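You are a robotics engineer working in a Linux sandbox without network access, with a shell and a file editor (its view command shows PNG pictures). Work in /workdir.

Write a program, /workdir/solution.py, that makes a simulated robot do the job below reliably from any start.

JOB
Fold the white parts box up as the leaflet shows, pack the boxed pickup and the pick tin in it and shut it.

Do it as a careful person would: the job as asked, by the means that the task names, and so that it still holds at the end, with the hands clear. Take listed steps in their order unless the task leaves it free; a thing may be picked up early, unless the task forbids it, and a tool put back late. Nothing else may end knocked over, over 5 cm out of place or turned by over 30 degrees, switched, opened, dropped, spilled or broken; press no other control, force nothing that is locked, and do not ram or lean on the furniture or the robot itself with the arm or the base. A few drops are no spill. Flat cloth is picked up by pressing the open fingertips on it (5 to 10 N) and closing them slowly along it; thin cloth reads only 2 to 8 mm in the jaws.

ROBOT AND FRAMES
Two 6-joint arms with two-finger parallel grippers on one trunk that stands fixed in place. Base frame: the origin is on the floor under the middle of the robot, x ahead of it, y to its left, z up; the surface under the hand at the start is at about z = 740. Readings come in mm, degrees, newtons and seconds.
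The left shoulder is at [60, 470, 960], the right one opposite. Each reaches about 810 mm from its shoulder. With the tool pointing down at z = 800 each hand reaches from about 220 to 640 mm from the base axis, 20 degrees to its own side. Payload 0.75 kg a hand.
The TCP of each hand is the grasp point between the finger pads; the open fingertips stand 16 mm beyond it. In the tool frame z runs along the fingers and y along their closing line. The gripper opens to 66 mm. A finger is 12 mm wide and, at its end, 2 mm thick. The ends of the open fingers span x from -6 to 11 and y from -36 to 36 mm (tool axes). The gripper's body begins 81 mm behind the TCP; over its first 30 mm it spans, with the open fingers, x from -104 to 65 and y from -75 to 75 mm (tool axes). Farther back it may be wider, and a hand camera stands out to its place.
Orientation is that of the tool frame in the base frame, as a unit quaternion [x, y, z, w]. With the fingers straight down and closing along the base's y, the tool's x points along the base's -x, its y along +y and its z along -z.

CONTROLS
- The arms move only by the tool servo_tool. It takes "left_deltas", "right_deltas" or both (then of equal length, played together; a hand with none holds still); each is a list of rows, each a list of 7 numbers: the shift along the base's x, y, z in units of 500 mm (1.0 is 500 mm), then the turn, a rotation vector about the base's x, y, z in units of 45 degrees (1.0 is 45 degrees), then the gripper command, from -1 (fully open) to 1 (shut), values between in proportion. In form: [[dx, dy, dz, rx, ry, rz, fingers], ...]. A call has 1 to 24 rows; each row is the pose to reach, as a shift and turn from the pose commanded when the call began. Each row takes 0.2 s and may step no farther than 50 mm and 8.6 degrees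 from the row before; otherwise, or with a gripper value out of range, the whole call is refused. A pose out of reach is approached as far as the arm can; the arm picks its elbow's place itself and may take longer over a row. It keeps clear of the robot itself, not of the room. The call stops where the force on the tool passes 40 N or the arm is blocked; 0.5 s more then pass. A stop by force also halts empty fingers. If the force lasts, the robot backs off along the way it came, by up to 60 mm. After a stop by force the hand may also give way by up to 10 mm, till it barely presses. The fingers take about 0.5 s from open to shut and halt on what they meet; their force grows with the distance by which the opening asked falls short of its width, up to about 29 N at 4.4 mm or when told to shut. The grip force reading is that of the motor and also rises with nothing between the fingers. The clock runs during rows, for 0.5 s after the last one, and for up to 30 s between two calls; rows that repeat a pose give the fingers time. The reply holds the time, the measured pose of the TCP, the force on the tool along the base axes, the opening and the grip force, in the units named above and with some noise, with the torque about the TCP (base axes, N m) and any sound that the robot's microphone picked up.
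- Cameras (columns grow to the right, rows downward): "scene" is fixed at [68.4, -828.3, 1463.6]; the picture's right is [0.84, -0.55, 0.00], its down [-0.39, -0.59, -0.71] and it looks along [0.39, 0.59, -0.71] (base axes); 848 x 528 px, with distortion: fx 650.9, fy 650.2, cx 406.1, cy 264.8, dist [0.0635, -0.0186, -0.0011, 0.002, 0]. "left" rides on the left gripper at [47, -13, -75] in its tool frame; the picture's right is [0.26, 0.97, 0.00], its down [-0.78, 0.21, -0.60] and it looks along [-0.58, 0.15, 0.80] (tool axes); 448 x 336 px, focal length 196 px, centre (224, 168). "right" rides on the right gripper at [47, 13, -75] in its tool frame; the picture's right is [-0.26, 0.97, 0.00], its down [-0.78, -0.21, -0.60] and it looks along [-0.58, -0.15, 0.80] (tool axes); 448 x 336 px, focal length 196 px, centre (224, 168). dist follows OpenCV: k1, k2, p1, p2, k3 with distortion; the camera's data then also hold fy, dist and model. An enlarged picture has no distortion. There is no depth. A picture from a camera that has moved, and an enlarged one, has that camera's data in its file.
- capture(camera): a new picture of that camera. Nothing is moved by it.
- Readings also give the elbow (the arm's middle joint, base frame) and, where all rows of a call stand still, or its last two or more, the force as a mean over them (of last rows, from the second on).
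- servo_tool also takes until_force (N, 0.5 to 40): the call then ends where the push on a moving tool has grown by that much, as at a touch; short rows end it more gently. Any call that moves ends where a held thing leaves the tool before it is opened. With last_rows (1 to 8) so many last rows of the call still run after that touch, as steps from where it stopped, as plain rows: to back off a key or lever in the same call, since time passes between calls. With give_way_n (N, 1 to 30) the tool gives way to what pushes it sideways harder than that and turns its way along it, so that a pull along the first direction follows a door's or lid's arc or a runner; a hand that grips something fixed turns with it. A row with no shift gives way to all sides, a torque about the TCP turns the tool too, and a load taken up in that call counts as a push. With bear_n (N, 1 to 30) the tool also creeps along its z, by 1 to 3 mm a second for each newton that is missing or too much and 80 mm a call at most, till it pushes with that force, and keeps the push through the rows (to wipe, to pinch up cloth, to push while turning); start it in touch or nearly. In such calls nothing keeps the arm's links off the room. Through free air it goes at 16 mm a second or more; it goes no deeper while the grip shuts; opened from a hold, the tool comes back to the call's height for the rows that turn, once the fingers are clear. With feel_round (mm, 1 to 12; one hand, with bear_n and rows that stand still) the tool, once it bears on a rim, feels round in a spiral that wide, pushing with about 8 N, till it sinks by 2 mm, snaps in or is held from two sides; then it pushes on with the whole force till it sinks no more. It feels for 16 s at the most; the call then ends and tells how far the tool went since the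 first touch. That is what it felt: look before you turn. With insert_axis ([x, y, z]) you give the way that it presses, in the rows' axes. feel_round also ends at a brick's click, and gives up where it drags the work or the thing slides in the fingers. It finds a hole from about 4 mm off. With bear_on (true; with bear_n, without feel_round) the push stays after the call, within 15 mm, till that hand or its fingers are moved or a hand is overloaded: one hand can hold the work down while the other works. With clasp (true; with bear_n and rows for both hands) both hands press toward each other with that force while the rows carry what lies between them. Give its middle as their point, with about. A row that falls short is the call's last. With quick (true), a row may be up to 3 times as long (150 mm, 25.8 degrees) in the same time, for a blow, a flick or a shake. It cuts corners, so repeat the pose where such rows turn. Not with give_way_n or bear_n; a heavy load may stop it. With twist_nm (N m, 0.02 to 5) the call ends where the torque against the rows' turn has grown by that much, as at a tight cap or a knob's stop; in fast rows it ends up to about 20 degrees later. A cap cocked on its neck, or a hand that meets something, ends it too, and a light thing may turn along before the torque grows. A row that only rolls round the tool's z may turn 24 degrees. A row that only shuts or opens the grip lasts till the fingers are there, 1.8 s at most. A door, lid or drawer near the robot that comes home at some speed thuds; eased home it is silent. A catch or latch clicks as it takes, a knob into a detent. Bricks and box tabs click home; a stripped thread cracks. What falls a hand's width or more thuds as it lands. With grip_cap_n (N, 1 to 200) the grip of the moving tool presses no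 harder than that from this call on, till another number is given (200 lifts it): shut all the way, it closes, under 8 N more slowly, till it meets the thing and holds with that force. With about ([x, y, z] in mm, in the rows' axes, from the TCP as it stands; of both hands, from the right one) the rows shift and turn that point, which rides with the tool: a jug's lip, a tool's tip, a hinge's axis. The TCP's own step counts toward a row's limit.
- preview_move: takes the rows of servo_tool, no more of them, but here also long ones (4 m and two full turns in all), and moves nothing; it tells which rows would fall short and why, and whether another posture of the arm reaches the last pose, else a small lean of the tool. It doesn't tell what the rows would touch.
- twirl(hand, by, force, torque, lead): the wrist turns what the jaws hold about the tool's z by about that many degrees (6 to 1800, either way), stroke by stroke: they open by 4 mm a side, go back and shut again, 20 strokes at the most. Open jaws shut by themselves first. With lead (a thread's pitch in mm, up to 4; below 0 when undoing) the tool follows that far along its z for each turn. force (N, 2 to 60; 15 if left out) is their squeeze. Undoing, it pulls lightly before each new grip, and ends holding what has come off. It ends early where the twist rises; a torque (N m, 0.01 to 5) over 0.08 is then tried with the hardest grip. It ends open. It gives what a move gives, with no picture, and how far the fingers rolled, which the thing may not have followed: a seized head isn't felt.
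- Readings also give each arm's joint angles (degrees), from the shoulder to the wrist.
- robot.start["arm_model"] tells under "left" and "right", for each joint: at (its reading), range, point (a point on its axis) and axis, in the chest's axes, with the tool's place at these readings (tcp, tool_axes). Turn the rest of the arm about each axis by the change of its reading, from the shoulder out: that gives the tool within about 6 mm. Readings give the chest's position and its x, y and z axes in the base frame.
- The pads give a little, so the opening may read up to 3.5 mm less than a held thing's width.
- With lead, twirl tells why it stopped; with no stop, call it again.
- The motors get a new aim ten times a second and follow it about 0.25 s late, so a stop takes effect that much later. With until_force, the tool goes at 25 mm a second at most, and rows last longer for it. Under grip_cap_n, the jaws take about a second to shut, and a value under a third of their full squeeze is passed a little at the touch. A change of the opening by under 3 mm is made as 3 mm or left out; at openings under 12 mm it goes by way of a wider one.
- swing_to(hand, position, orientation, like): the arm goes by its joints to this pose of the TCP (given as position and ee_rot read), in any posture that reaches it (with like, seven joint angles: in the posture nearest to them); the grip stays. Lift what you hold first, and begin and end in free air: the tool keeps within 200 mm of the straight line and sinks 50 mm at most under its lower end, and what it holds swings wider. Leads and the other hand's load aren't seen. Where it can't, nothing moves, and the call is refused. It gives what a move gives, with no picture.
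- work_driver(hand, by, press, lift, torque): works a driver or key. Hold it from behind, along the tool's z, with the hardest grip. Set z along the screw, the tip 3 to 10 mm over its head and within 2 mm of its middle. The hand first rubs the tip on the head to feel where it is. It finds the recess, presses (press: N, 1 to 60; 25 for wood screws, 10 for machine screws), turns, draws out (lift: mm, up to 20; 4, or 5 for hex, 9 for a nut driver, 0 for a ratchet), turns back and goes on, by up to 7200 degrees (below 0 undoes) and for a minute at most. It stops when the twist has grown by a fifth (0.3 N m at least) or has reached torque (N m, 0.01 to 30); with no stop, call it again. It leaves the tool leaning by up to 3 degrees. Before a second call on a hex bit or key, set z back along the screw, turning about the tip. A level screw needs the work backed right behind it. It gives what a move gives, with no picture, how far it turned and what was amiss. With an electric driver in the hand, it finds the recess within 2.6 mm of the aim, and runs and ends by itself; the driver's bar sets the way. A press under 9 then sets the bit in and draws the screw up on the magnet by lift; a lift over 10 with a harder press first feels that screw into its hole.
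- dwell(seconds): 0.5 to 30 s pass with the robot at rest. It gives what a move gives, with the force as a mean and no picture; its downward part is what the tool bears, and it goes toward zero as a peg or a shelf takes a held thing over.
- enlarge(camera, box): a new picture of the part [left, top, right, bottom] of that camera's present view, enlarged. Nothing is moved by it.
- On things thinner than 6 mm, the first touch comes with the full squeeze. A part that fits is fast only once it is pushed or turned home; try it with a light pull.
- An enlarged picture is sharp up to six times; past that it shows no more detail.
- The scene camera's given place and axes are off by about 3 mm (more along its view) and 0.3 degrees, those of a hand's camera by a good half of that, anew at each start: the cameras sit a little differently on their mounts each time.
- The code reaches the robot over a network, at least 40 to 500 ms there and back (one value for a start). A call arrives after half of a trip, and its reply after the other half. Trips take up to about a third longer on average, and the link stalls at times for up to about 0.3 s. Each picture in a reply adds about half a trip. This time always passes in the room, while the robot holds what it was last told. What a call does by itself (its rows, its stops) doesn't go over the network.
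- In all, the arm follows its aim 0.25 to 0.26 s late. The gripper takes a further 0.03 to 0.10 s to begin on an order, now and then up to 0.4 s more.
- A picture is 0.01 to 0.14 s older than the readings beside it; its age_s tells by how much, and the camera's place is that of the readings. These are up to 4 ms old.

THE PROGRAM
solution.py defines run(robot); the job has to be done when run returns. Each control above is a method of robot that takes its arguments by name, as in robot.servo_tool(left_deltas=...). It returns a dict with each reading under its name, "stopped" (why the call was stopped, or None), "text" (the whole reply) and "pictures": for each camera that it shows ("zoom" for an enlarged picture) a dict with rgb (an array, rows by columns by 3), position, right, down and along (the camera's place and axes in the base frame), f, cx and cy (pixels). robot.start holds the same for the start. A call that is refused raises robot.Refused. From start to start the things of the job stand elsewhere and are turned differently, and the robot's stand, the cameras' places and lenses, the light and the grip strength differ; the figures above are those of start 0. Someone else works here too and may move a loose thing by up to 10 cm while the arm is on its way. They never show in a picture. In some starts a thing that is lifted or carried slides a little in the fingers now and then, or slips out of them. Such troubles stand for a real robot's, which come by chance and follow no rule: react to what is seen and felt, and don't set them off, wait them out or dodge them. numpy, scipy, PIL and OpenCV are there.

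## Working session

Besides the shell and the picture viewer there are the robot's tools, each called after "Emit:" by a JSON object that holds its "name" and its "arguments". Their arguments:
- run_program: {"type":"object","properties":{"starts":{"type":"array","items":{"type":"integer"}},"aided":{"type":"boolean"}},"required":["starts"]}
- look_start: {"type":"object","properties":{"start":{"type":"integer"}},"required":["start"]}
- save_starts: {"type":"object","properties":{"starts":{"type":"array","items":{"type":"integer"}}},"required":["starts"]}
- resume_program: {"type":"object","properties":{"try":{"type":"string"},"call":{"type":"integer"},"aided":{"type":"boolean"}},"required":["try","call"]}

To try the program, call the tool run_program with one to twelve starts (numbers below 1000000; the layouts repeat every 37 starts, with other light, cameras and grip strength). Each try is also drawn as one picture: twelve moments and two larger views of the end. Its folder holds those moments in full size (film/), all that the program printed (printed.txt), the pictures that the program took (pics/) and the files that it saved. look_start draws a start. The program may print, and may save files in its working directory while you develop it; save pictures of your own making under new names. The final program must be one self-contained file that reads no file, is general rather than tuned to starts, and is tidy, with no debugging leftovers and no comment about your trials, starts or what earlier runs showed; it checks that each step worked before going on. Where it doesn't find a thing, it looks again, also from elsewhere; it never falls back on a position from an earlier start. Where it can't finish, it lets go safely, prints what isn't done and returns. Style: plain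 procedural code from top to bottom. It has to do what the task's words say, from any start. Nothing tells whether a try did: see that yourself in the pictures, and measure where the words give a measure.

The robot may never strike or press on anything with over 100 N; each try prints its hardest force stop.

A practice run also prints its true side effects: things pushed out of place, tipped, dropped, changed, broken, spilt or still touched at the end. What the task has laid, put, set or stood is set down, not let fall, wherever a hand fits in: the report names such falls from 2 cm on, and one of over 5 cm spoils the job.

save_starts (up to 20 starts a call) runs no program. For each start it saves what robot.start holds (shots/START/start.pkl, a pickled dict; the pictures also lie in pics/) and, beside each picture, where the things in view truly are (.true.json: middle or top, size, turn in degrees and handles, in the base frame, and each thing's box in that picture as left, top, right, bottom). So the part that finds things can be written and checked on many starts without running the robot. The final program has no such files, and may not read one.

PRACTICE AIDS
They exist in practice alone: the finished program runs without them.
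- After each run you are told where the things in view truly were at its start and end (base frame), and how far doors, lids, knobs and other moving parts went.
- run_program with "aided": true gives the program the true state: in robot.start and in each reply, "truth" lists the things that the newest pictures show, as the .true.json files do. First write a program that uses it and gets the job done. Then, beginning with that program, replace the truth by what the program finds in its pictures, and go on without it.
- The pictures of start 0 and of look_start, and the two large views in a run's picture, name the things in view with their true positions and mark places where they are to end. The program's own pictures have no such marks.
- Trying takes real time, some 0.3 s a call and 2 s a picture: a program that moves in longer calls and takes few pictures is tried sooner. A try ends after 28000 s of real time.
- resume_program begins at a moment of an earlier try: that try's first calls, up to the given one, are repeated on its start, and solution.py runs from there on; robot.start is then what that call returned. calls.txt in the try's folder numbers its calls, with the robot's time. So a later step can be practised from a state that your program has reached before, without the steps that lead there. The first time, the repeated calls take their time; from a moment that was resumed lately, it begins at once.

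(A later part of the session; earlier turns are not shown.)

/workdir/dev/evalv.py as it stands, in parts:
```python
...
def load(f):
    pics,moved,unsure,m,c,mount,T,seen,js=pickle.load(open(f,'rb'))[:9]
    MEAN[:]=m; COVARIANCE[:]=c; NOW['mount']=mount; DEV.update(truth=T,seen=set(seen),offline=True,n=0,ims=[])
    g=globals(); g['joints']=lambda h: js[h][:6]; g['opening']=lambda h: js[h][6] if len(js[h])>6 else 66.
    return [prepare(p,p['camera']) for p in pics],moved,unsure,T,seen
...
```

```bash
cd /workdir; ls runs/058_start76 | head; grep -n "force" runs/058_start76/calls.txt | head; cat src/dev.py
```

```text
calls.txt
cp_broken_547.pkl
cp_close_front_600.pkl
cp_curled_503.pkl
cp_get_ready_39.pkl
cp_pack_908.pkl
cp_raise_sides_315.pkl
cp_raise_wings_and_flap_854.pkl
cp_raised_939.pkl
cp_shut_976.pkl
import pickle, time
from PIL import Image
np.set_printoptions(precision=1,suppress=True,linewidth=220)
DEV=dict(truth={},n=0,fresh=set(),seen=set())
def log(*a):
    with open('log.txt','a') as f: print(*a,file=f)
TRUE={'left side':'far side','right side':'near side','left front ear':'far front ear','right front ear':'near front ear','left back ear':'far back ear','right back ear':'near back ear','front wall':'front','wall top':'top','inner wall':'inner','back wall':'back','lid':'lid','left lid wing':'far wing','right lid wing':'near wing','lid flap':'flap'}
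SHORT=dict(zip(TRUE.values(),'Sf Sn Eff Efn Ebf Ebn F T I B L Wf Wn P'.split()))
def note(r):
    DEV['calls']=DEV.get('calls',0)+1
    if 'truth' in r: DEV['fresh']=set()
    if 'left_position' in r: DEV['seen']=set()
    for t in r.get('truth',[]):
        k=t['name'].replace('white parts box ',''); k=TRUE.get(k,k); DEV['truth'][k]=t; DEV['fresh'].add(k); DEV['seen'].add(k)
    if r.get('stopped'): log('   STOP',r['stopped'][:200])
    if 'left_position' in r:
        for h in HANDS:
            f=np.array(r[h+'_wrist_force'])
            if np.linalg.norm(f)>33: log(f'   force {h} #{DEV["calls"]}',f)
        for l in r['text'].split('\n'):
            if l.strip() and not l.startswith(('left_','right_','time','chest','left joints','right joints','stop','truth')): log('   >>',l[:250])
def truth():
    T=DEV['truth']
    if 'white parts box' not in T: return ''
    b=T['white parts box']
    return ' '.join(f"{v}={T[k]['now']:.0f}" for k,v in SHORT.items() if k in DEV['fresh'] and abs(T[k]['now'])>0.5)+(f" box={b['centre'][0]:.0f},{b['centre'][1]:.0f},{b['centre'][2]:.0f},{(b['yaw']%360)-180:.0f} t{b['tilt']}" if 'white parts box' in DEV['fresh'] else '')
def belief():
    sd=np.sqrt(np.diag(COVARIANCE))
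    return ' '.join(f"{v}={angle(k):.0f}"+(f"~{sd[FOLD[k]]:.0f}" if sd[FOLD[k]]>1.5 else '') for k,v in SHORT.items() if abs(angle(k))>1)+f" box={MEAN[0]:.1f},{MEAN[1]:.1f},{MEAN[2]:.1f}"
def rep(tag,hand,tip=None):
    tip=tip_of() if tip is None else tip
    p,R=tool_in_box(hand,tip); o,ax=box_pose(); p0,R0=forward(hand,ARMS[hand]['q'])[:2]; r=NOW['reply']
    log(f"{tag} {hand[0]} #{DEV.get('calls')} tip={p} miss={p-(p0+R0@tip-o)@ax} F={np.round(np.array(r[hand+'_wrist_force'])@ax).astype(int)} w={opening(hand)}/{r[hand+'_grip_force']} |",changes())
def keep(name,im):
    DEV['n']+=1; Image.fromarray(im).save(f"s{DEV['n']:03d}_{name}.png")
def overlay(c,x,shown,good):
    k=2 if c['rgb'].shape[1]<500 else 1; im=cv2.resize(np.ascontiguousarray(c['rgb']),None,fx=k,fy=k,interpolation=cv2.INTER_CUBIC)
    if len(shown):
        eye,R,fr=view_of(c,x); at=pixels(c,(edge_points(eye,fr)[0][shown]-eye)@R)
        for p,g in zip(at,good): cv2.circle(im,tuple(int(v) for v in np.round((p+.5)*k-.5)),1,(0,255,0) if g else (255,0,0),-1)
    return im
def show_fit(c,x,shown,good,moved):
    DEV.setdefault('fits',[]).append(f"{c['camera'][0]}{good.sum()}/{len(shown)}")
    if DEV.get('offline'): DEV.setdefault('ims',[]).append((c,x.copy(),shown,good))
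def keep_look(pictures,moved,unsure):
    DEV['fits']=[]; DEV['before']=MEAN.copy()
    if DEV.get('offline'): return
    DEV['n']+=1
    pickle.dump(([dict((k,v) for k,v in c.items() if k not in('grey','free','open')) for c in pictures],moved,unsure,MEAN.copy(),COVARIANCE.copy(),NOW['mount'],dict(DEV['truth']),set(DEV['seen']),{h:np.r_[joints(h),opening(h)] for h in HANDS}),open(f"p{DEV['n']:03d}.pkl",'wb'))
def done_look(fits,unsure):
    T=DEV['truth']; errs={k:angle(k)-T[k]['now'] for k in CREASES if k in DEV['seen']}
    out=f"  look{DEV['n']} {'' if fits else 'NOFIT '}{' '.join(DEV['fits'])} "+' '.join(f"{SHORT[k]}={angle(k):.0f}~{doubt(k):.0f}"+(f"({T[k]['now']:.0f})" if k in T else '') for k in CREASES if k in unsure or abs(errs.get(k,0))>4)
    if 'white parts box' in T: out+=f" box={MEAN[:3]} off={MEAN[:3]-true_place()}"
    bad=[k for k in errs if abs(errs[k])>5]
    if bad and fits: out+=' BAD'
    if DEV.get('assist') and not DEV.get('offline'):
        for k in bad: expect(FOLD[k],T[k]['now'],1.5)
    log(out); DEV['seen']=set()
def snap(name,at=(0,0,0),half=150):
    o,ax=box_pose(); c=photo('scene',o+ax@np.array(at,float),half); keep(name,c['rgb']); return c
def from_truth():
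    note(NOW['robot'].start); DEV['calls']=0; b=DEV['truth']['white parts box']; MEAN[:3]=b['centre'][0],b['centre'][1],b['yaw']%360-180
import os
def checkpoint(name):
    pickle.dump((MEAN.copy(),COVARIANCE.copy(),ARMS,{k:v for k,v in NOW.items() if k!='robot'},DEV,PLACES),open(f"cp_{name}_{DEV['calls']}.pkl",'wb')); log(f"CHECKPOINT {name} call {DEV['calls']}")
def restore(robot,run,name):
    import glob
    files=glob.glob(f'/workdir/runs/{run}*/cp_{name}*.pkl'); t=getattr(robot,'start',{}).get('time')
    cps=[pickle.load(open(f,'rb')) for f in files]
    k=int(np.argmin([abs(c[3]['reply']['time']-t) for c in cps])) if t is not None and len(cps)>1 else 0
    log('RESTORE',files[k],t,cps[k][3]['reply']['time'])
    m,c,a,n,d,pl=cps[k]; MEAN[:]=m; COVARIANCE[:]=c; ARMS.update(a); NOW.update(n,robot=robot); DEV.update(d); PLACES.update(pl)
def felt(hand,tip):
    q=joints(hand); qc=inverse(hand,*ARMS[hand]['command'])+MEAN[ERRORS[hand][:6]]; sag,fr=sag_and_friction(hand,q,ARMS[hand]['torque'])
    lead=qc+sag+ARMS[hand]['sag']-q-fr*ARMS[hand]['way']; p,R,ax,pts=forward(hand,q); J=np.cross(ax,p+R@tip-pts)/1000
    w=1/(STIFFNESS*(fr+.08)); return np.linalg.lstsq(J*w[:,None],lead*STIFFNESS*w,rcond=None)[0]@box_pose()[1]
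def true_place():
    b=DEV['truth']['white parts box']; return np.array([b['centre'][0],b['centre'][1],b['yaw']%360-180.])
def probe(hand,poses):
    p0,R0=ARMS[hand]['command']
    r=NOW['robot'].preview_move(**{hand+'_deltas':[[*map(float,(p-p0)/500),*map(float,turn_of(R@R0.T)/45),-1.] for p,R in poses]}); DEV['calls']+=1
    return r['text']
def show_room(c,bare,behind):
    im=from_above(c,c['rgb']); im[bare]=im[bare]*.7+[0,70,0]; im[behind]=im[behind]*.6+[100,0,0]; im[cells([NOW['edge'],0])[0]]=255,255,0
    keep('room',np.uint8(im[::-1,::-1].clip(0,255))); log('  edge',NOW['edge'])
def item_truth(item):
    t=DEV['truth'].get({'pickup':'boxed pickup','tin':'pick tin'}[item]); return None if t is None else np.r_[t['centre'],t['yaw'],t['tilt']]
def show_item(c,item,fits):
    log(f"  see {item} {c['camera'][0]}",[(p[:3],round(float(m),1)) for p,m in fits],'||',item_truth(item))
    if not DEV.get('offline'):
        DEV['n']+=1; pickle.dump((dict((k,v) for k,v in c.items() if k not in('grey','free','open')),MEAN.copy(),item,NOW['mount'],dict(DEV['truth'])),open(f"i{DEV['n']:03d}.pkl",'wb'))
def changes():
    T=DEV['truth']; last=DEV.setdefault('last',{}); out=[]
    for k,v in SHORT.items():
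        if k in T and abs(T[k]['now']-last.get(k,0))>(.7 if k in('front','far side','near side') else 1.5): last[k]=T[k]['now']; out.append(f"{v}={last[k]:.0f}")
    if 'white parts box' in T:
        p=np.r_[true_place(),T['white parts box']['tilt']]
        if np.abs(p-last.get('box',0)).max()>1.5: last['box']=p; out.append('box=%.0f,%.0f,%.0f t%.0f'%tuple(p))
    return ' '.join(out)

def fine(tag,hand='left'):
    T=DEV['truth']
    if 'white parts box' not in T: return
    b=T['white parts box']; r=NOW['reply']; p,R=tool_in_box(hand,tip_of())
    log(tag,f"tip={p} lean={np.degrees(np.arcsin(-R[1,2])):.1f} F={np.round(np.array(r[hand+'_wrist_force'])@box_pose()[1])} w={opening(hand)}/{r[hand+'_grip_force']}",' '.join(f"{SHORT[k]}={T[k]['now']:.1f}" for k in ('front','top','inner') if k in T),b['centre'],b['tilt'])
```

```bash
cd /workdir; sed -n 145,175p runs/058_start76/calls.txt | cut -c1-200; grep -h "force [lr]" runs/058_start*/log.txt | cut -c1-100 | head -40; grep -B8 -A3 "FAILED" runs/058_start11/log.txt runs/058_start80/log.txt | cut -d/ -f3- | cut -c1-190
```

```text
145 324.6 s servo_tool
146 327.8 s servo_tool
147 328.0 s capture
148 332.9 s servo_tool
149 333.1 s enlarge
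150 338.4 s servo_tool
151 338.6 s capture
152 340.7 s servo_tool
153 342.2 s servo_tool
154 344.1 s servo_tool
155 347.2 s servo_tool
156 347.4 s capture
157 349.4 s servo_tool
158 351.0 s servo_tool
159 352.7 s servo_tool
160 353.9 s servo_tool
161 355.2 s servo_tool
162 360.2 s servo_tool
163 363.9 s servo_tool
164 364.1 s enlarge
165 369.1 s servo_tool
166 369.3 s capture
167 371.4 s servo_tool
168 372.7 s servo_tool
169 374.6 s servo_tool
170 377.7 s servo_tool
171 378.0 s capture
172 380.0 s servo_tool
173 381.3 s servo_tool
174 383.1 s servo_tool
175 384.2 s servo_tool
   force right #696 [-12.1  -6.7  30.3]
   force left #573 [-0.5  0.1 33. ]
   force left #947 [-1.7  8.  33.3]
   force left #632 [-0.2  1.  33. ]
   force left #633 [-0.3  0.4 33.5]
   force right #773 [-13.2  -5.3  31.2]
   force right #228 [-7.6 -5.9 31.9]
   force right #722 [-13.7  -7.1  31.6]
   force right #789 [-11.6  -5.8  32. ]
   force right #626 [-13.2  -5.2  30.1]
log.txt-  look58 r172/172  box=[400.2 -92.1  -2.6] off=[2.2 1.9 0.4]
log.txt-bite near side 33 r #233 tip=[-70.3 -16.2   3.9] miss=[-0.7 -1.2  0.9] F=[ 3  4 17] w=66.0/0.2 | Sn=34 box=397,-95,-3 t0
log.txt-done inset 17 r #235 tip=[-72.8 -15.5   6.1] miss=[-2.8 -0.5  2.8] F=[-10  -7  28] w=8.2/13.3 | Sn=139 Efn=-5 Ebn=-5
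log.txt-   STOP stopped in row 1 (right hand): the held thing left the tool; the commanded pose is now the measured one
log.txt-  look59 s273/278 r8/12 s325/338 r8/23 Sn=83~0(120) Efn=-1~1(-1) Ebn=-1~1(-1) box=[406.4 -92.2  -3.3] off=[1.4 2.8 0.7] BAD
log.txt-  slide [406.4 -92.2  -3.3] [392. -95.   0.] {'left': 25, 'right': 25}
log.txt-  look60 NOFIT l4/105 Sn=83~1(72) box=[406.4 -92.2  -3.3] off=[-18.6  -4.2   0.7]
log.txt-  look61 s368/384 Sn=83~0(72) box=[426.6 -85.5  -3.9] off=[1.6 2.5 0.1] BAD
log.txt:FAILED the box is not where it was 
log.txt-STEP raise_sides 1
log.txt-  look62 s425/439 Sn=83~0(72) box=[427.  -85.5  -3.9] off=[2.  2.5 0.1] BAD
log.txt-  slide [427.  -85.5  -3.9] [392. -95.   0.] {'left': 25, 'right': 25}
--
log.txt-  slide [402.8 -20.8   0. ] [392.  10.   0.] {'right': 25}
log.txt-  look137 r112/114 T=88~1(92) I=92~1(87) box=[402.8 -22.5   0. ] off=[0.8 1.5 0. ]
log.txt-  look138 s398/431 T=88~1(92) box=[395.    5.3   0.4] off=[0.  3.3 0.4]
log.txt-  carry pickup (np.float64(17.0), 0, array([352. , 245.9, 274.8, 740. ]), array([359.1,  -2.9,  90.4, 743. ]))
log.txt-  see pickup l [(array([348., 199.,  94.]), 0.4)] || [351. 186. 750.  94.   0.]
log.txt-  see pickup s [(array([218. , -19.2,  88.4]), 0.8), (array([346.5, 148.6, -86.9]), 0.9)] || [347. 143. 750.  91.   0.]
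log.txt-  look141 s397/431 T=88~2(92) I=91~1(87) box=[395.1   5.4   0.4] off=[0.1 3.4 0.4]
log.txt-  look142 s397/431 T=88~2(92) I=91~1(87) box=[395.    5.4   0.4] off=[0.  3.4 0.4]
log.txt:FAILED the pickup is out of reach 
log.txt-STEP pack 1
log.txt-  look143 s399/431 T=88~2(92) I=91~2(87) box=[395.    5.4   0.4] off=[0.  3.4 0.4]
log.txt-  see pickup s [(array([346.8, 149.1, -86.8]), 0.9), (array([346.5, 148.6, -86.9]), 0.9)] || [347. 143. 750.  91.   0.]
--
log.txt-    . l #451 tip=[  0.2 131.8  59.4] miss=[ 0.2 -1.5 -0.1] F=[-3  2  2] w=22.3/0.0 | 
log.txt-    . l #452 tip=[ 2.  92.6 70.9] miss=[ 2.  -0.8 -1.8] F=[-4  2  3] w=51.8/0.0 | F=71 T=30 I=19
log.txt-    . l #453 tip=[ 1.7 73.8 72.6] miss=[ 1.7 -1.9 -0.8] F=[-4  4  4] w=65.9/0.0 | F=82 T=36 I=22
log.txt-    . l #454 tip=[ 1.7 60.2 65.3] miss=[ 1.7 -0.1 -0.8] F=[-4  3  6] w=65.9/0.1 | F=91 T=45 I=27
log.txt-    . l #455 tip=[ 1.7 57.7 55.4] miss=[ 1.7  2.3 -2.6] F=[-5  5  7] w=52.9/1.4 | T=62 I=34
log.txt-    . l #456 tip=[ 2.6 53.8 47.6] miss=[ 2.6  1.6 -0.4] F=[-1  0  2] w=46.4/1.2 | Eff=94 T=77
log.txt-    . l #457 tip=[ 3.7 48.5 37. ] miss=[3.7 1.7 0.7] F=[-4  3  4] w=43.9/0.1 | Sf=89 T=89
log.txt-   STOP stopped in row 5 (right hand): the force on the tool passed its limit at 40 N (the readings are from after the stop); the commanded pose is now the measured one
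log.txt:FAILED the left hand was stopped 
log.txt-STEP close_front 1
log.txt-  look92 s300/381 s362/431 F=53~1(52) I=36~3(20) box=[404.  -42.7  -2.6] off=[-0.  -3.7 -0.6]
log.txt-  choose right margin 25 
```

```bash
cd /workdir; cat src/b_see.py
```

```text
# ---------------------------------------------------------------- seeing the blank
# One Kalman filter holds the blank's place, its creases, each arm's joint and camera errors and
# the scene camera's error. Pictures correct it through the blank's cut edges.

PLACE = np.arange(3)
FOLD = {name: 3 + i for i, name in enumerate(CREASES)}
ERRORS = {'left': np.arange(17, 29), 'right': np.arange(29, 41), 'scene': np.arange(41, 47)}
JITTER = np.arange(47, 53)
ARM_SPREAD = [1.2, .5, .5, 3, 3, 3] + [2] * 3 + [.2] * 3
MEAN = np.zeros(53)
COVARIANCE = np.diag(np.square([30, 30, 5] + [.05] * 14 + ARM_SPREAD * 2 + [4] * 3 + [.3] * 3 + [1] * 6))


def expect(index, value, spread):
    """Forget what was known about some of the filter's values."""
    index = np.atleast_1d(index)
    if value is not None:
        MEAN[index] = value
    COVARIANCE[index, :] = COVARIANCE[:, index] = 0
    COVARIANCE[index, index] = np.square(spread)


def angle(crease):
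    return MEAN[FOLD[crease]]


def doubt(crease):
    return np.sqrt(COVARIANCE[FOLD[crease], FOLD[crease]])


def frames_with(**folds):
    """The panels' frames with some creases at other angles than now."""
    return panel_frames([folds.get(crease, angle(crease)) for crease in CREASES])


def box_pose(x=MEAN):
    return np.array([x[0], x[1], BENCH]), turn(0, 0, x[2])


def in_box(points):
    origin, axes = box_pose()
    return (np.asarray(points, float) - origin) @ axes


def camera_axes(picture):
    return np.array(picture['position'], float), np.array([picture[k] for k in ('right', 'down', 'along')], float).T


def camera_pose(picture, x=MEAN):
    """True place and axes of a picture's camera, in the base frame."""
    camera = picture['camera']
    error = x[ERRORS[camera]]
    if camera == 'scene':
        eye, R = camera_axes(picture)
        return eye + error[:3], turn(error[3:]) @ R
    p, R = forward(camera, picture['joints'] + error[:6])[:2]
    place, axes = NOW['mount'][camera]
    return p + R @ (place + error[6:9]), R @ turn(error[9:]) @ axes


def pixels(picture, seen):
    """Pixels of points given in the camera's axes."""
    depth = np.maximum(seen[..., 2], 1e-3)
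    x, y = seen[..., 0] / depth, seen[..., 1] / depth
    if picture.get('dist') is not None:
        k1, k2, p1, p2, k3 = picture['dist']
        r2 = np.minimum(x * x + y * y, 2)
        gain = 1 + r2 * (k1 + r2 * (k2 + r2 * k3))
        x, y = x * gain + 2 * p1 * x * y + p2 * (r2 + 2 * x * x), y * gain + p1 * (r2 + 2 * y * y) + 2 * p2 * x * y
    return np.stack([picture['cx'] - .5 + picture['f'] * x,
                     picture['cy'] - .5 + picture.get('fy', picture['f']) * y], -1)


def project(picture, points):
    eye, R = camera_pose(picture)
    return pixels(picture, (points - eye) @ R)


def sample(image, xy):
    xy = np.asarray(xy, np.float32)
    rows = xy.reshape(-1, xy.shape[-2], 2)
    return cv2.remap(image, rows[..., 0], rows[..., 1], cv2.INTER_LINEAR).reshape(xy.shape[:-1] + image.shape[2:])


def behind_robot(picture):
    """Mask of the pixels that the arms cover, by their joint angles."""
    mask, (eye, R) = np.zeros(picture['grey'].shape, np.uint8), camera_pose(picture)
    ball = np.array([unit(way) for way in itertools.product((-1, 0, 1), repeat=3) if any(way)])
    for hand in HANDS:
        middles, radii = arm_balls(hand, picture['camera'] == hand)
        for seen in (middles[:, None] + radii[:, None, None] * ball - eye) @ R:
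            if (seen[:, 2] > .2 * np.linalg.norm(seen, axis=1)).all():
                cv2.fillConvexPoly(mask, cv2.convexHull(np.int32(pixels(picture, seen))), 1)
    return mask


def prepare(picture, camera):
    """Add the joint readings, a grey image and masks of what the dark robot leaves free."""
    picture = dict(picture, camera=camera)
    if camera != 'scene':
        (eye, R), (place, axes) = camera_axes(picture), NOW['mount'][camera]
        picture['joints'] = inverse(camera, eye - R @ axes.T @ place, R @ axes.T)
    rgb = np.asarray(picture['rgb'], np.float32)
    white = np.percentile(rgb.min(2), 95)
    picture['grey'] = cv2.GaussianBlur(rgb.min(2), (0, 0), .7) / white
    dark = cv2.morphologyEx(np.uint8(rgb.max(2) < .3 * white), cv2.MORPH_OPEN, np.ones((9, 9), np.uint8))
    dark |= behind_robot(picture) & (cv2.blur(rgb.max(2), (5, 5)) < .5 * white)
    for name, size in (('free', 9), ('open', 1)):
        picture[name] = np.pad(1 - np.float32(cv2.dilate(dark, np.ones((size, size), np.uint8)))[2:-2, 2:-2], 2)
    return picture


def photo(camera, middle=None, half=0):
    """A picture; of the scene camera, enlarged round a point if one is given."""
    if middle is None:
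        reply = NOW['robot'].capture(camera=camera)
        note(reply)  # DEV
        return prepare(reply['pictures'][camera], camera)
    corners = project(NOW['overview'], middle + half * np.array([(a, b, 0) for a in (-1, 1) for b in (-1, 1)]))
    centre, size = corners.mean(0), np.array(NOW['overview']['grey'].shape[::-1])
    extent = size * min(1, (np.ptp(corners, axis=0) / size).max())
    corner = np.clip(centre - extent / 2, 0, size - extent)
    reply = NOW['robot'].enlarge(camera='scene', box=[int(v) for v in np.r_[corner, corner + extent]])
    note(reply)  # DEV
    return prepare(reply['pictures']['zoom'], 'scene')


def view_of(picture, x):
    """The camera's place and axes in the box frame, and the panels' frames, by the values x."""
    (eye, R), (origin, axes) = camera_pose(picture, x), box_pose(x)
    return (eye - origin) @ axes + x[JITTER[:3]], turn(x[JITTER[3:]]) @ axes.T @ R, panel_frames(x[3:17])


def edge_points(eye, frames):
    """The edge points on the faces that look at the eye, with tangent, outward and face normal."""
    place, along, out, face = np.zeros((4,) + EDGE_PLACE.shape)
    for name, (R, shift) in frames.items():
        own = EDGES_OF[name]
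        place[own], face[own] = EDGE_PLACE[own] @ R.T + shift, R[:, 2]
        along[own], out[own] = EDGE_ALONG[own] @ R.T, EDGE_OUT[own] @ R.T
    face *= np.sign(((eye - place) * face).sum(1))[:, None]
    return place + HALF_CARD * face, along, out, face


def outlined(eye, frames):
    """The numbers of the edge points that stand out from an eye: cut edges and far-folded creases that nothing hides."""
    place, _, out, face = edge_points(eye, frames)
    beyond, inner = np.zeros((2,) + place.shape)
    for name, (R, _) in frames.items():
        beyond[EDGES_TO[name]] = inner[EDGES_OF[name]] = R[:, 2]
    corner = ((face * inner).sum(1) < 0) & ((beyond * inner).sum(1) < .4) & (((eye - place) * beyond).sum(1) > 0)
    shown = np.nonzero(EDGE_CUT | corner)[0]
    for name, (R, shift) in frames.items():
        a, e = (place[shown] - shift) @ R, (eye - shift) @ R
        part = a[:, 2] / (a[:, 2] - e[2] + 1e-9)
        normal, distance = OUTLINES[name]
        outside = ((a[:, :2] + part[:, None] * (e - a)[:, :2]) @ normal.T - distance).max(1)
        shown = shown[(part <= 0) | (part >= 1) | (outside > 2.5) | (EDGE_PANEL[shown] == name) | (EDGE_BEYOND[shown] == name)]
    return shown


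def edges_in_view(picture, x, panels):
    """Of some panels' edge points that should show: the numbers, pixels and outward image normals,
    how wide the cut looks beside each, and whether its face looks up into the light."""
    eye, R, frames = view_of(picture, x)
    shown = outlined(eye, frames)
    shown = shown[np.isin(EDGE_PANEL[shown], panels)]
    place, along, out, face = [column[shown] for column in edge_points(eye, frames)]
    seen = (place - eye) @ R
    at, distance = pixels(picture, seen), np.linalg.norm(seen, axis=1)
    normal = (pixels(picture, seen + along @ R) - at)[:, ::-1] * [1, -1]
    cut_shows = ((eye - place) * out).sum(1) > .2 * distance
    normal *= np.sign((normal * (pixels(picture, seen + (out - cut_shows[:, None] * face) @ R) - at)).sum(1))[:, None]
    normal /= np.linalg.norm(normal, axis=1)[:, None] + 1e-9
    width = ((pixels(picture, seen - 2 * HALF_CARD * face @ R) - at) * normal).sum(1).clip(0, 12) * EDGE_CUT[shown]
    facing = cut_shows & EDGE_CUT[shown] | (((eye - place) * face).sum(1) > np.where(EDGE_CUT[shown], .06, .2) * distance)
    free = sample(picture['free'], np.clip(np.vstack([at, (0, 0)]), -9, 9999)[None])[0, :-1] > .99
    return [column[(seen[:, 2] > 15) & facing & free] for column in (shown, at, normal, width, face[:, 2] > .8)]


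def contrast(picture, edges, offsets):
    """How much an edge shows at some offsets along each point's normal. The grey falls from a face
    to its cut; beyond the cut of a shaded face it may rise again."""
    _, at, normal, width, lit = edges
    along = normal[:, None, ::-1] * [1, -1]

    def fall(line):
        inside, outside = [sum(sample(picture['grey'], line + s * normal[:, None] + k * along) for k in (-1, 0, 1)) / 3
                           for s in (-1, 1)]
        return (inside - outside) * (sample(picture['free'], line) > .99), inside

    line = at[:, None] + np.asarray(offsets)[:, None] * normal[:, None]
    (drop, inside), (beyond, _) = fall(line), fall(line + width[:, None, None] * normal[:, None])
    return np.where(lit[:, None], drop * (inside > .45), drop.clip(0) - beyond.clip(None, 0))


def match(picture, edges, reach):
    """Offset of the nearest clear edge along each normal, and whether there is one."""
    offsets = np.arange(-reach - .5, reach + .6, .5)
    shows = contrast(picture, edges, offsets)
    before, middle, after = shows[:, :-2], shows[:, 1:-1], shows[:, 2:]
    peak = (middle >= before) & (middle > after) & (middle > .045) & (before > 0) & (after > 0)
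    score = peak * np.minimum(middle, .15) * np.exp(-.7 * (offsets[1:-1] / reach) ** 2)
    best = np.arange(len(shows)), score.argmax(1)
    shift = .25 * (before - after)[best] / np.minimum((before - 2 * middle + after)[best], -1e-6)
    return offsets[1:-1][best[1]] + shift, score[best] > 0


def fit_edges(picture, start, panels, reach):
    """Iterated Kalman update from the values start; gives values, covariance and what matched."""
    used = np.r_[PLACE, 3:17, ERRORS[picture['camera']], JITTER]
    prior = np.linalg.inv(COVARIANCE)
    x = start.copy()
    for reach in [r for r in (18, 12, 8, 5, 3, 2) if r <= reach]:
        edges = edges_in_view(picture, x, panels)
        shown, at, normal = edges[:3]
        if len(shown) < 10:
            return start, COVARIANCE.copy(), shown, np.zeros(len(shown), bool)
        offset, found = match(picture, edges, reach)
        J = np.zeros((len(shown), len(x)))
        for i in used:
            eye, R, frames = view_of(picture, x + .05 * np.eye(len(x))[i])
            J[:, i] = ((pixels(picture, (edge_points(eye, frames)[0][shown] - eye) @ R) - at) * normal).sum(1) / .05
        step, scale = np.zeros(len(x)), max(reach / 4, .5)
        for _ in range(8):
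            weight = found / (1 + ((offset - J @ step) / scale) ** 2) ** 2 / (4 * scale ** 2)
            covariance = np.linalg.inv(prior + J.T @ (J * weight[:, None]))
            step = covariance @ (J.T @ (weight * offset) - prior @ (x - MEAN))
        x += step
        good = found & (np.abs(offset - J @ step) < 1.2)
    return x, covariance, shown, good


def support(picture, x, panels, width):
    """By how much the edge points of some panels that lie near an edge outweigh those that do not."""
    edges, offsets = edges_in_view(picture, x, panels), np.arange(-width, width + 1.)
    near = (contrast(picture, edges, offsets) if len(edges[0]) else np.zeros((0, len(offsets)))).clip(0, .15)
    return ((near * (1 - .3 * (offsets / width) ** 2)).max(1) - .05).sum()


def scan(pictures, panels, choices, width):
    """The filter's values with all combinations of some choices (index: values), the best supported first."""
    tries = [MEAN.copy() for _ in itertools.product(*choices.values())]
    for x, values in zip(tries, itertools.product(*choices.values())):
        x[list(choices)] = values
    return sorted(tries, key=lambda x: .01 * np.abs(x - MEAN).sum() - sum(support(p, x, panels, width) for p in pictures))


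def update(picture, panels, moved):
    """Correct the filter by some panels in a picture; False, with nothing changed, if they do not fit it."""
    camera, starts = picture['camera'], [MEAN]
    expect(JITTER, 0, [.3] * 3 + [.02] * 3 if camera == 'scene' else [.4] * 3 + [.12] * 3)
    wrist = ERRORS[camera][3:6]
    if camera != 'scene' and COVARIANCE[wrist[0], wrist[0]] > 2:
        starts = scan([picture], panels, dict(zip(wrist, [range(-8, 9, 2)] * 2 + [(-5, 0, 5)])), 5)[:4]
    elif moved > 3:
        steps = np.arange(-round(moved / 2.5), round(moved / 2.5) + 1) * 5.
        starts += scan([picture], panels, {0: MEAN[0] + steps, 1: MEAN[1] + steps}, 4)[:2]
    x, covariance, shown, good = max((fit_edges(picture, start, panels, 12 if moved else 5) for start in starts),
                                     key=lambda fit: fit[3].sum())
    show_fit(picture, x, shown, good, moved)  # DEV
    fits = good.sum() >= max(30, .45 * len(shown))
    if fits:
        MEAN[:], COVARIANCE[:] = x, covariance
    return fits


def carried_by(crease):
    """A crease's panel and all panels that hang on it."""
    return [crease] + [name for child in CREASES if PANELS[child][0] == crease for name in carried_by(child)]


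def sure_panels(unsure):
    return [name for name in PANELS if not any(name in carried_by(crease) for crease in unsure)]


def look(pictures, moved=1., unsure=None):
    """Correct the filter by some pictures; False if the blank fits none of them.
    The blank may have moved by some mm, and unsure gives the least and most that some creases may be at."""
    unsure = unsure or {}
    keep_look(pictures, moved, unsure)  # DEV
    drift = np.r_[moved, moved, moved / 3, [.4] * 14, ([.03] * 6 + [0] * 6) * 2, [0] * 12]
    COVARIANCE[:] += np.diag(np.square(drift))
    fits = False
    for picture in pictures:
        fits |= update(picture, sure_panels(unsure), min(moved, 3) if fits else moved)
    if fits and unsure:
        for crease in sorted(unsure, key=CREASES.index):
            below = [other for other in carried_by(crease)[1:] if other in unsure]
            own = [name for name in carried_by(crease) if 'side' not in crease or name not in below]
            if below and 'side' not in crease:
                pair = {FOLD[name]: np.arange(unsure[name][0], unsure[name][1] + 1, 4.) for name in (crease, below[0])}
                MEAN[:] = scan(pictures, own, pair, 4)[0]
            x = scan(pictures, own, {FOLD[crease]: np.arange(unsure[crease][0], unsure[crease][1] + 1, 2.)}, 3)[0]
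            expect(FOLD[crease], x[FOLD[crease]], 5)
        for picture in pictures:
            update(picture, list(PANELS), 0)
    done_look(fits, unsure)  # DEV
    return fits
```

```bash
cd /workdir; cat src/c_room.py src/g_pack.py
```

```text
# ---------------------------------------------------------------- seeing the room

CELL = 3.
PLAN = np.stack(np.broadcast_arrays(np.arange(120, 780, CELL)[:, None], np.arange(-720, 600, CELL), BENCH), -1)


def cells(points):
    """Row and column in the plan of the bench."""
    index = np.round((np.asarray(points)[..., :2] - PLAN[0, 0, :2]) / CELL).astype(int)
    return tuple(np.moveaxis(np.clip(index, 0, np.array(PLAN.shape[:2]) - 1), -1, 0))


def disc(radius):
    return cv2.getStructuringElement(cv2.MORPH_ELLIPSE, (2 * radius + 1,) * 2)


def from_above(picture, image):
    return sample(cv2.GaussianBlur(np.float32(image), (0, 0), .7), np.clip(project(picture, PLAN), -9, 9999))


def onto_bench(eye, points, level=BENCH):
    """Where the rays from an eye through some points meet a level."""
    return eye + (points - eye) * (eye[2] - level) / (eye[2] - points[..., 2:])


def search(picture):
    """Likely places (x, y, turn) of the blank, as it is now folded, anywhere on the bench. Directions are complex
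    numbers here; squared, they match edges whichever side is the brighter."""
    slope = np.tensordot([1, 1j], np.gradient(cv2.GaussianBlur(from_above(picture, picture['grey']), (0, 0), 1)), 1)
    slope *= cv2.erode(from_above(picture, picture['free']), disc(1)) / np.maximum(np.abs(slope), .02)
    eye, _, frames = view_of(picture, MEAN)
    place, along, out, face = [column[outlined(eye, frames)] for column in edge_points(eye, frames)]
    at, ahead, outside = [onto_bench(eye, place + step, 0) @ [1, 1j, 0] for step in (0, along, out)]
    normal = np.exp(1j * np.angle(1j * (ahead - at)))
    normal *= np.where(((outside - at) / normal).real > 0, -1, 1)
    spins, scores = np.arange(-180, 180, 2), []
    for spin in np.exp(1j * np.radians(spins)):
        index = tuple(np.clip(np.round(part(at * spin) / CELL).astype(int) + 130, 0, 260) for part in (np.real, np.imag))
        scores.append(0)
        for power, weight in ((1, face[:, 2] > .8), (2, 1)):
            pattern = np.zeros((261, 261), complex)
            np.add.at(pattern, index, weight * (normal * spin) ** power)
            scores[-1] += sum(cv2.filter2D(np.float32(part(slope ** power)), -1, np.float32(part(pattern)),
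                                           borderType=cv2.BORDER_CONSTANT) for part in (np.real, np.imag))
    best, spins, found = np.max(scores, axis=0), spins[np.argmax(scores, axis=0)], []
    for _ in range(12):
        cell = np.unravel_index(best.argmax(), best.shape)
        found.append(np.r_[PLAN[cell][:2], spins[cell]])
        best[np.linalg.norm(PLAN - PLAN[cell], axis=2) < 14] = 0
    return found


def locate(picture, panels):
    """Of the likely places of the blank in a picture, take the one that fits best; False if none fits well."""
    before, spread, fits = MEAN.copy(), COVARIANCE.copy(), []
    for place in search(picture):
        expect(PLACE, place, [30, 30, 5])
        x, _, shown, good = fit_edges(picture, MEAN, panels, 12)
        fits.append((good.sum() / (len(shown) + 20), x[PLACE]))
    share, place = max(fits, key=lambda fit: fit[0])
    log('  locate', picture['camera'], [(round(float(a), 2), b) for a, b in sorted(fits, key=lambda fit: -fit[0])[:3]])  # DEV
    MEAN[:], COVARIANCE[:] = before, spread
    if share > .55:
        expect(PLACE, place, [30, 30, 5])
    return share > .55


def covered_by(picture, bodies, margin):
    """The cells of the plan that some convex bodies (base frame) hide from a picture's camera."""
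    mask = np.zeros(PLAN.shape[:2], np.uint8)
    for body in bodies:
        cv2.fillConvexPoly(mask, cv2.convexHull(np.int32(cells(onto_bench(camera_pose(picture)[0], body))[::-1]).T), 1)
    return cv2.dilate(mask, disc(int(margin / CELL))) > 0


def panel_corners():
    origin, axes = box_pose()
    return [origin + (np.c_[PANELS[name][3], np.zeros(len(PANELS[name][3]))] @ R.T + shift) @ axes.T
            for name, (R, shift) in panel_frames(MEAN[3:17]).items()]


def distance_from(mask):
    """How far each cell of the plan is from a mask; less than nothing inside it."""
    outside, inside = [cv2.distanceTransform(np.uint8(part), cv2.DIST_L2, 5).clip(0, 333) for part in (~mask, mask)]
    return CELL * (outside - inside)


def map_room(picture):
    """Note the bench's front edge, how much bare bench each place has round it, and where the leaflet stands."""
    rgb, visible = from_above(picture, picture['rgb']), from_above(picture, picture['free']) > .99
    own = covered_by(picture, panel_corners() + [item_corners(item, PLACES[item]) for item in PLACES], 12)
    middle = (np.abs(PLAN[..., :2] - [440, -50]) < [110, 380]).all(2)
    rgb = (rgb + 5) / (np.median(rgb[middle & visible & ~own], axis=0) + 5)
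    shade = rgb.mean(2)
    smooth = np.linalg.norm(np.gradient(np.log(cv2.GaussianBlur(shade, (0, 0), .8))), axis=0) < .035
    plain = cv2.morphologyEx(np.uint8(visible & smooth & (np.ptp(rgb, axis=2) < .12 * shade) & ~own), cv2.MORPH_OPEN, disc(2))
    count, labels = cv2.connectedComponents(plain, connectivity=4)
    patches = [labels == k for k in range(1, count)]
    patches = [patch for patch in patches if patch.sum() > 300 and .75 < np.median(shade[patch]) < 1.13]
    bare = np.any([patch for patch in patches if PLAN[patch][:, 0].max() > 330 and PLAN[patch][:, 0].min() < 520], axis=0)
    NOW['edge'] = PLAN[np.argmax(bare.sum(1) > 25), 0, 0] - 2 * CELL
    NOW['room'] = distance_from(~(bare | own & (PLAN[..., 0] > NOW['edge'])))
    bright = np.uint8(~np.any(patches, axis=0) & ~own & (shade > .9) & (PLAN[..., 0] > 480))
    bright = cv2.morphologyEx(cv2.morphologyEx(bright, cv2.MORPH_CLOSE, disc(2)), cv2.MORPH_OPEN, disc(6))
    behind = np.zeros_like(bright)
    for outline in cv2.findContours(bright, cv2.RETR_EXTERNAL, cv2.CHAIN_APPROX_SIMPLE)[0]:
        if cv2.contourArea(outline) > 1000:
            cv2.fillConvexPoly(behind, cv2.convexHull(outline), 1)
    NOW['leaflet'] = distance_from(behind > 0)
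    show_room(picture, bare, behind > 0)  # DEV


# ---------------------------------------------------------------- seeing the things to pack

ITEMS = {       # colour channel, height, width in the jaws, outline
    'pickup': (2, 21., 45., [(47.5 * a, 22.5 * b) for a in (1, -1) for b in (1, -1)]),
    'tin': (0, 19., 50., [(25 * cos(a), 25 * sin(a)) for a in range(0, 360, 12)])}
PLACES = {}     # x, y, turn and the height of what it stands on, base frame
COMPASS = np.array([(cos(a), sin(a)) for a in range(0, 360, 8)])


def item_corners(item, place):
    _, height, _, outline = ITEMS[item]
    return np.array([(*at, z) for at in outline for z in (0, height)]) @ turn(0, 0, place[2]).T + place[[0, 1, 3]]


def coloured(picture, channel, least):
    """Mask of the pixels that are blue (2) or red (0) by at least some share, whatever the colour of the light."""
    rgb = cv2.GaussianBlur(np.float32(picture['rgb']), (0, 0), .7 if least > .1 else 1.2)
    light = np.median(rgb[picture['grey'] > .45], axis=0)
    rgb *= 128 / light
    own, green, other = rgb[..., channel], rgb[..., 1], rgb[..., 2 - channel]
    mask = (own - np.maximum(green, other) > 5 + least * own) & (green - other < (1.2 if channel else .45) * (own - green))
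    return cv2.morphologyEx(np.uint8(mask), cv2.MORPH_CLOSE, disc(2))


def hulls_in(mask):
    """Convex outlines of a mask's larger patches, singly and in groups, since glare may split a thing."""
    patches = [patch for patch in cv2.findContours(mask, cv2.RETR_EXTERNAL, cv2.CHAIN_APPROX_NONE)[0] if cv2.contourArea(patch) > 25]
    patches = sorted(patches, key=cv2.contourArea, reverse=True)
    groups = [[patch] for patch in patches] + [group for count in (2, 3) for group in itertools.combinations(patches[:5], count)]
    hulls = [(cv2.convexHull(np.vstack(group)), sum(map(cv2.contourArea, group))) for group in groups]
    return [np.float64(hull[:, 0]) for hull, area in hulls if 120 < cv2.contourArea(hull) < 6 * area]


def fit_item(picture, item, outline):
    """The place at which an item fills an outline of pixels, and the mean miss in mm; None if it cannot."""
    eye, R = camera_pose(picture)
    height = ITEMS[item][1]
    ray = R @ [*((outline.mean(0) - [picture['cx'], picture['cy']]) / picture['f']), 1]
    if ray[2] > -.2:
        return None
    middle = onto_bench(eye, eye + ray, BENCH + height)
    origin, axes = box_pose()
    level = BENCH + 2 * HALF_CARD * (np.abs((middle - origin) @ axes)[:2] < 80).all()
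    scale = (middle - eye) @ R[:, 2] / picture['f']
    reach = outline @ COMPASS.T
    clear = sample(picture['open'], (outline[reach.argmax(0)] + 3 * COMPASS)[None])[0] > .99

    def misses(x):
        model = project(picture, item_corners(item, np.r_[x[:3], level])) @ COMPASS.T
        return np.r_[((model.max(0) + x[3] - reach.max(0)) * scale)[clear], 2 * x[3]]

    if clear.mean() < .55:
        return None
    fit = min((least_squares(misses, [*middle[:2], spin, 0], loss='soft_l1', max_nfev=25)
               for spin in ((0, 60, 120) if item == 'pickup' else (0,))), key=lambda fit: fit.cost)
    return np.r_[fit.x[:3], level], np.abs(fit.fun).mean()


def see_item(picture, item):
    """Find an item in a picture, by ever paler colours till it fits well, and note its place."""
    fits = []
    for least in (.14, .08, .04, .01):
        if not any(miss < .8 for _, miss in fits):
            found = [fit_item(picture, item, hull) for hull in hulls_in(coloured(picture, ITEMS[item][0], least))]
            fits += [fit for fit in found if fit and fit[1] < 2.2 and fit[0][0] > 200 and abs(fit[0][1]) < 450]
    fits.sort(key=lambda fit: fit[1])
    show_item(picture, item, fits[:2])  # DEV
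    if fits:
        PLACES[item] = fits[0][0]
    return bool(fits)

# ---------------------------------------------------------------- moving the things to pack

def find_item(item):
    for picture in views(('left', 380, 200), ('left', 450, 20), ('left', 330, 330)):
        if see_item(picture, item):
            return
    raise Failed(f'the {item} is nowhere to be seen')


def grasp(place, lean, gap, up=0.):
    """The left hand's pose for an item at a place; the jaws close across the place's direction."""
    point = in_box([place[0], place[1], place[3] + 12.5 + 4 * abs(sin(lean)) + up])
    return point, turn(0, 0, place[2] - MEAN[2]) @ turn(0, lean, 0) @ DOWN, tip_of() - [0, 0, 7], gap


def room_round(item, place, points):
    """The least room, from all but the item itself, at some points (along, across, up) of a place."""
    points = np.array(points, float) @ turn(0, 0, place[2]).T + place[[0, 1, 3]]
    room = np.minimum(NOW['room'][cells(points)], card_distance(in_box(points), panel_frames(MEAN[3:17]))).min()
    for other in set(PLACES) - {item}:
        outline = cv2.convexHull(np.float32(item_corners(other, PLACES[other])[:, :2]))
        room = min(room, *(-cv2.pointPolygonTest(outline, tuple(point[:2]), True) for point in points))
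    return room


def finger_room(item, place):
    return room_round(item, place, [(0, side * across, up) for side in (1, -1) for across, up in ((37, 18), (45, 30))])


def body_room(item, place):
    outline = np.array(ITEMS[item][3])
    points = outline[::3] if item == 'tin' else outline[0] * list(itertools.product(np.linspace(-1, 1, 7), (-1, 0, 1)))
    return room_round(item, place, [(*at, 24) for at in points] + [(0, 0, 24)])


def carry_height():
    """How high an item is lifted: no higher than the walls need."""
    return 76. if angle('far side') > 5 else 34.


def ways_to_take(item):
    x, y, spin, level = PLACES[item]
    return [np.array([x, y, yaw, level]) for yaw in (range(0, 360, 20) if item == 'tin' else (spin, spin + 180))]


def plan_carry(item, goals):
    """The lean of the hand, its direction at the item and the place, of some (cost, place), that go best together."""
    takes = [(max(0, 16 - finger_room(item, take)) + abs((take[2] + 230) % 360 - 180) / 90, take) for take in ways_to_take(item)]
    goals = [(cost, place + [0, 0, half, 0]) for cost, place in goals for half in (0, 180)]
    plans = []
    for lean in (0, 12, -12, 24, -24, 36, -36):
        def poses(place):
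            return [grasp(place, lean, FULL, up) for up in ((0, carry_height()) if place[3] > BENCH else (0,))]

        (first, take), (second, goal) = easiest('left', takes, poses), easiest('left', goals, poses)
        if min(first, second) > 0:
            plans.append((min(first, second, 14) - abs(lean) / 4 + min(finger_room(item, take), 12), lean, take, goal))
    if not plans:
        raise Failed(f'the {item} is out of reach')
    log(f'  carry {item}', max(plans, key=lambda plan: plan[0]))  # DEV
    return max(plans, key=lambda plan: plan[0])[1:]


def spot_item(item, place, lean):
    """Look at an item from over a place, and from beside that if it glares or a finger hides it."""
    for offset, up in (((0, 0), 70), ((-30, 25), 90), ((-45, -20), 120)):
        point, R, tip, gap = grasp(place + [*offset, 0, 0], lean, FULL, up)
        fly('left', above('left', point, R, tip, 0), R, tip, gap)
        if see_item(photo('left'), item):
            return
    find_item(item)


def holding(item):
    return ARMS['left']['gap'] == 0 and abs(opening('left') - ITEMS[item][2]) < 5


def stays_at(item, take):
    """Whether an item was last seen at about a place, which is then made exact."""
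    shift, spin = PLACES[item] - take, (PLACES[item][2] - take[2] + 90) % 180 - 90
    shift[2] = spin if item == 'pickup' else 0
    take += shift
    return np.linalg.norm(shift) < 16


def pick_up(item, take, lean):
    """Close the jaws on an item, with a last look from close by; False if it is gone from its place."""
    spot_item(item, take, lean)
    if not stays_at(item, take):
        return False
    gap = ITEMS[item][2] + 10 if finger_room(item, take) < 3 or take[3] > BENCH else FULL
    fly('left', *grasp(take, lean, gap, 30), height=60)
    if see_item(photo('left'), item) and not stays_at(item, take):
        return False
    glide('left', line('left', *grasp(take, lean, gap), pace=7, after=line('left', *grasp(take, lean, gap, 24))))
    play({'left': line('left', *grasp(take, lean, 0), least=7)}, grip_cap_n=20)
    rep(f'took {item}', 'left', grasp(take, lean, 0)[2])  # DEV
    if holding(item):
        glide('left', line('left', *grasp(take, lean, 0, 20), pace=7))
    return holding(item)


def move_over(goal, lean):
    """Lift what the hand holds and carry it, level, to over a place."""
    point, R, tip, _ = grasp(goal, lean, 0, carry_height())
    start, axes = tool_in_box('left', tip)
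    plan = line('left', above('left', start, axes, tip, point[2]), axes, tip, 0, pace=15)
    change = solve('left', above('left', point, R, tip, 0), R, tip) - plan[-1][0]
    spin = np.degrees(np.arctan2(axes[:, 1] @ np.cross(R[:, 1], UP), axes[:, 1] @ R[:, 1]))
    spin += 360 * round((change[0] - change[5] - spin) / 360)
    for left in np.linspace(1, 0, 9)[1:]:
        via, turned = point + left * (start - point) * [1, 1, 0], turn(0, 0, -left * spin) @ R
        plan = line('left', above('left', via, turned, tip, 0), turned, tip, 0, pace=22, after=plan)
    glide('left', plan)


def set_down(item, goal, lean):
    """Lower an item at a place till it bears; False if it is lost on the way or comes down on something."""
    point, R, tip, _ = grasp(goal, lean, 0)
    move_over(goal, lean)
    if goal[3] > BENCH:
        watch('left')
    glide('left', line('left', point + 14 * UP, R, tip, 0, pace=12))
    plan = line('left', point - UP, R, tip, 0, pace=4)
    done = holding(item) and play({'left': line('left', point - UP, R, tip, 0, -2 * UP, after=plan)})
    rep('set', 'left', tip)  # DEV
    if holding(item) and tool_in_box('left', tip)[0][2] > point[2] + 6.5:
        log('  comes down on something')  # DEV
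        if goal[3] == BENCH:
            NOW['room'] = np.minimum(NOW['room'], np.linalg.norm(PLAN[..., :2] - goal[:2], axis=2) - 20)
        return False
    return done


def carry(item, places):
    """Take an item from above and set it down at one of some places; False if it moves or slips away."""
    lean, take, goal = plan_carry(item, places(item))
    try:
        done = pick_up(item, take, lean) and set_down(item, goal, lean)
    except Failed as trouble:
        print(f'carrying the {item}: {trouble}')
        log('  carry:', trouble)  # DEV
        done = False
    if holding(item) and not done:
        set_down(item, take, lean)
    point, R = tool_in_box('left', tip_of())
    play({'left': line('left', point, R, tip_of(), max(opening('left'), ITEMS[item][2] + 9), least=4)})
    play({'left': rise('left', 90)})
    if done:
        spot_item(item, goal, lean)
    else:
        find_item(item)
        find_blank()
    return done


def packed(item):
    corners = in_box(item_corners(item, PLACES[item]))
    return (np.abs(corners[:, 0]) < 76).all() and (np.abs(corners[:, 1] + 8) < 72).all() and angle('front') > 80


def in_the_way(item, place, margin=0.):
    x, y = item_corners(item, place).T[:2] - [[work_x()], [margin]]
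    return ((y < 110) & (x < 170 + margin) | (y < 182) & (np.abs(x) < 125 + margin)).any()


def free_places(item):
    """The roomiest places, with a cost, on the bench to the left of the work."""
    places = []
    for x, y, yaw in itertools.product(range(270, 610, 12), range(140, 400, 7), (0, 90)):
        place = np.array([x, y, yaw, BENCH], float)
        if x > NOW['edge'] + 55 and NOW['room'][cells(place)] > 10 and not in_the_way(item, place, 5):
            reach = max(0, np.linalg.norm(place[:2] - SHOULDER['left'][:2]) - 540)
            room = 2 * min(body_room(item, place), 12) + min(finger_room(item, place), 12)
            places.append((abs(y - 235) / 15 + abs(x - PLACES[item][0]) / 60 + reach / 4 - room, place))
    return sorted(places, key=lambda pair: pair[0])[:30]


def clear_way():
    """Stand the things to pack aside, if they lie where the blank is to be folded."""
    for item in ITEMS:
        find_item(item)
    for _ in range(12):
        blocking = [item for item in ('tin', 'pickup') if in_the_way(item, PLACES[item])]
        if not blocking:
            return
        carry(blocking[0], free_places)
    raise Failed('the things to pack stay in the way')


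def places_inside(item):
    """The roomiest places, with a cost, on the box's floor; the pickup goes along one side."""
    origin, axes = box_pose()
    spots = itertools.product((-36, 36), (-8,), (90,))
    if item == 'tin':
        spots = itertools.product((-40, 0, 40), (-42, -25, -8, 10, 26), (0, 90))
    places = [np.r_[(origin + axes @ [u, v, 0])[:2], MEAN[2] + yaw, BENCH + 2 * HALF_CARD] for u, v, yaw in spots]
    return sorted(((-min(body_room(item, place), 16) - min(finger_room(item, place), 16), place) for place in places),
                  key=lambda pair: pair[0])[:6]


def pack():
    """Set both things in the box. One that is far off is first brought nearer; one that fell in is set down anew."""
    for item in ITEMS:
        find_item(item)
        for _ in range(8):
            if not packed(item):
                find_blank()
                bring_to(PACKING)
                far = np.linalg.norm(PLACES[item][:2] - SHOULDER['left'][:2]) > 620 and PLACES[item][3] == BENCH
                laid = carry(item, free_places if far else places_inside)
                if not laid and packed(item) and max(finger_room(item, take) for take in ways_to_take(item)) > 2:
                    carry(item, places_inside)
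        if not packed(item):
            raise Failed(f'the {item} is not in the box')
```

```bash
cd /workdir; grep -n "218\.\|edge" runs/058_start11/log.txt | cut -c1-200; ls runs/058_start11/i*.pkl | tail -8; cat dev/evali.py | head -40
```

```text
7:  edge 252.0
23:  edge 252.0
406:  see pickup s [(array([218. , -19.2,  88.4]), 0.8), (array([346.5, 148.6, -86.9]), 0.9)] || [347. 143. 750.  91.   0.]
runs/058_start11/i144.pkl
runs/058_start11/i146.pkl
runs/058_start11/i147.pkl
runs/058_start11/i149.pkl
runs/058_start11/i150.pkl
runs/058_start11/i152.pkl
runs/058_start11/i153.pkl
runs/058_start11/i155.pkl
# usage: evali.py solution_file runs...   -> item looks replayed offline
import sys,os,glob,time
from multiprocessing import Pool
exec(open(sys.argv[1]).read())
cv2.setNumThreads(1)
def log(*a): pass
def behind_robot(p): return np.zeros(p['grey'].shape,np.uint8)
def one(f):
    pic,m,item,mount,T=pickle.load(open(f,'rb')); MEAN[:]=m; NOW['mount']=mount; DEV.update(truth=T,offline=True); PLACES.clear()
    got=[]; globals()['show_item']=lambda c,i,fits: got.extend(fits)
    pic=prepare(pic,pic['camera']); t0=time.time(); ok=see_item(pic,item); t=item_truth(item)
    name=f.split('/')[-2][:3]+'_'+f.split('/')[-2][9:]+':'+str(sorted(glob.glob(os.path.dirname(f)+'/i*.pkl')).index(f))
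    off=MEAN[:2]-true_place()[:2] if 'white parts box' in T else 0
    if not ok or t is None: return name,item,pic['camera'],ok,None,None,time.time()-t0
    p=PLACES[item]; return name,item,pic['camera'],ok,np.r_[p[:2]-t[:2],((p[2]-t[3]+90)%180-90)*(item=='pickup')],got[0][1],time.time()-t0
if __name__=='__main__':
    files=[f for r in sys.argv[2:] for d in sorted(glob.glob(f'/workdir/runs/{r}*')) for f in sorted(glob.glob(d+'/i*.pkl'))]
    with Pool(2) as P: res=P.map(one,files,4)
    print(len(res),'looks; unseen:',' '.join(f'{r[0]}{r[1][0]}{r[2][0]}' for r in res if not r[3]))
    print('FAR',' '.join(f'{r[0]}{r[1][0]}{r[2][0]}{r[4]}m{r[5]:.1f}' for r in res if r[4] is not None and (np.abs(r[4])>[9,9,4]).any()))
    m=np.array([r[5] for r in res if r[5] is not None]); print('miss pct',np.percentile(m,[50,90,97,100]),'time',np.mean([r[6] for r in res]),max(r[6] for r in res))
```

```bash
cd /workdir; cat > /tmp/v.py <<'E'
import pickle,numpy as np
from PIL import Image
import glob
fs=sorted(glob.glob('/workdir/runs/058_start11/i14*.pkl'))
print(fs)
pic,m,item,mount,T=pickle.load(open(fs[0],'rb'))
print(pic['camera'],item)
Image.fromarray(np.asarray(pic['rgb'])).save('/tmp/m0.png')
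E
python3 /tmp/v.py
```

```text
['/workdir/runs/058_start11/i140.pkl', '/workdir/runs/058_start11/i144.pkl', '/workdir/runs/058_start11/i146.pkl', '/workdir/runs/058_start11/i147.pkl', '/workdir/runs/058_start11/i149.pkl']
scene pickup
```

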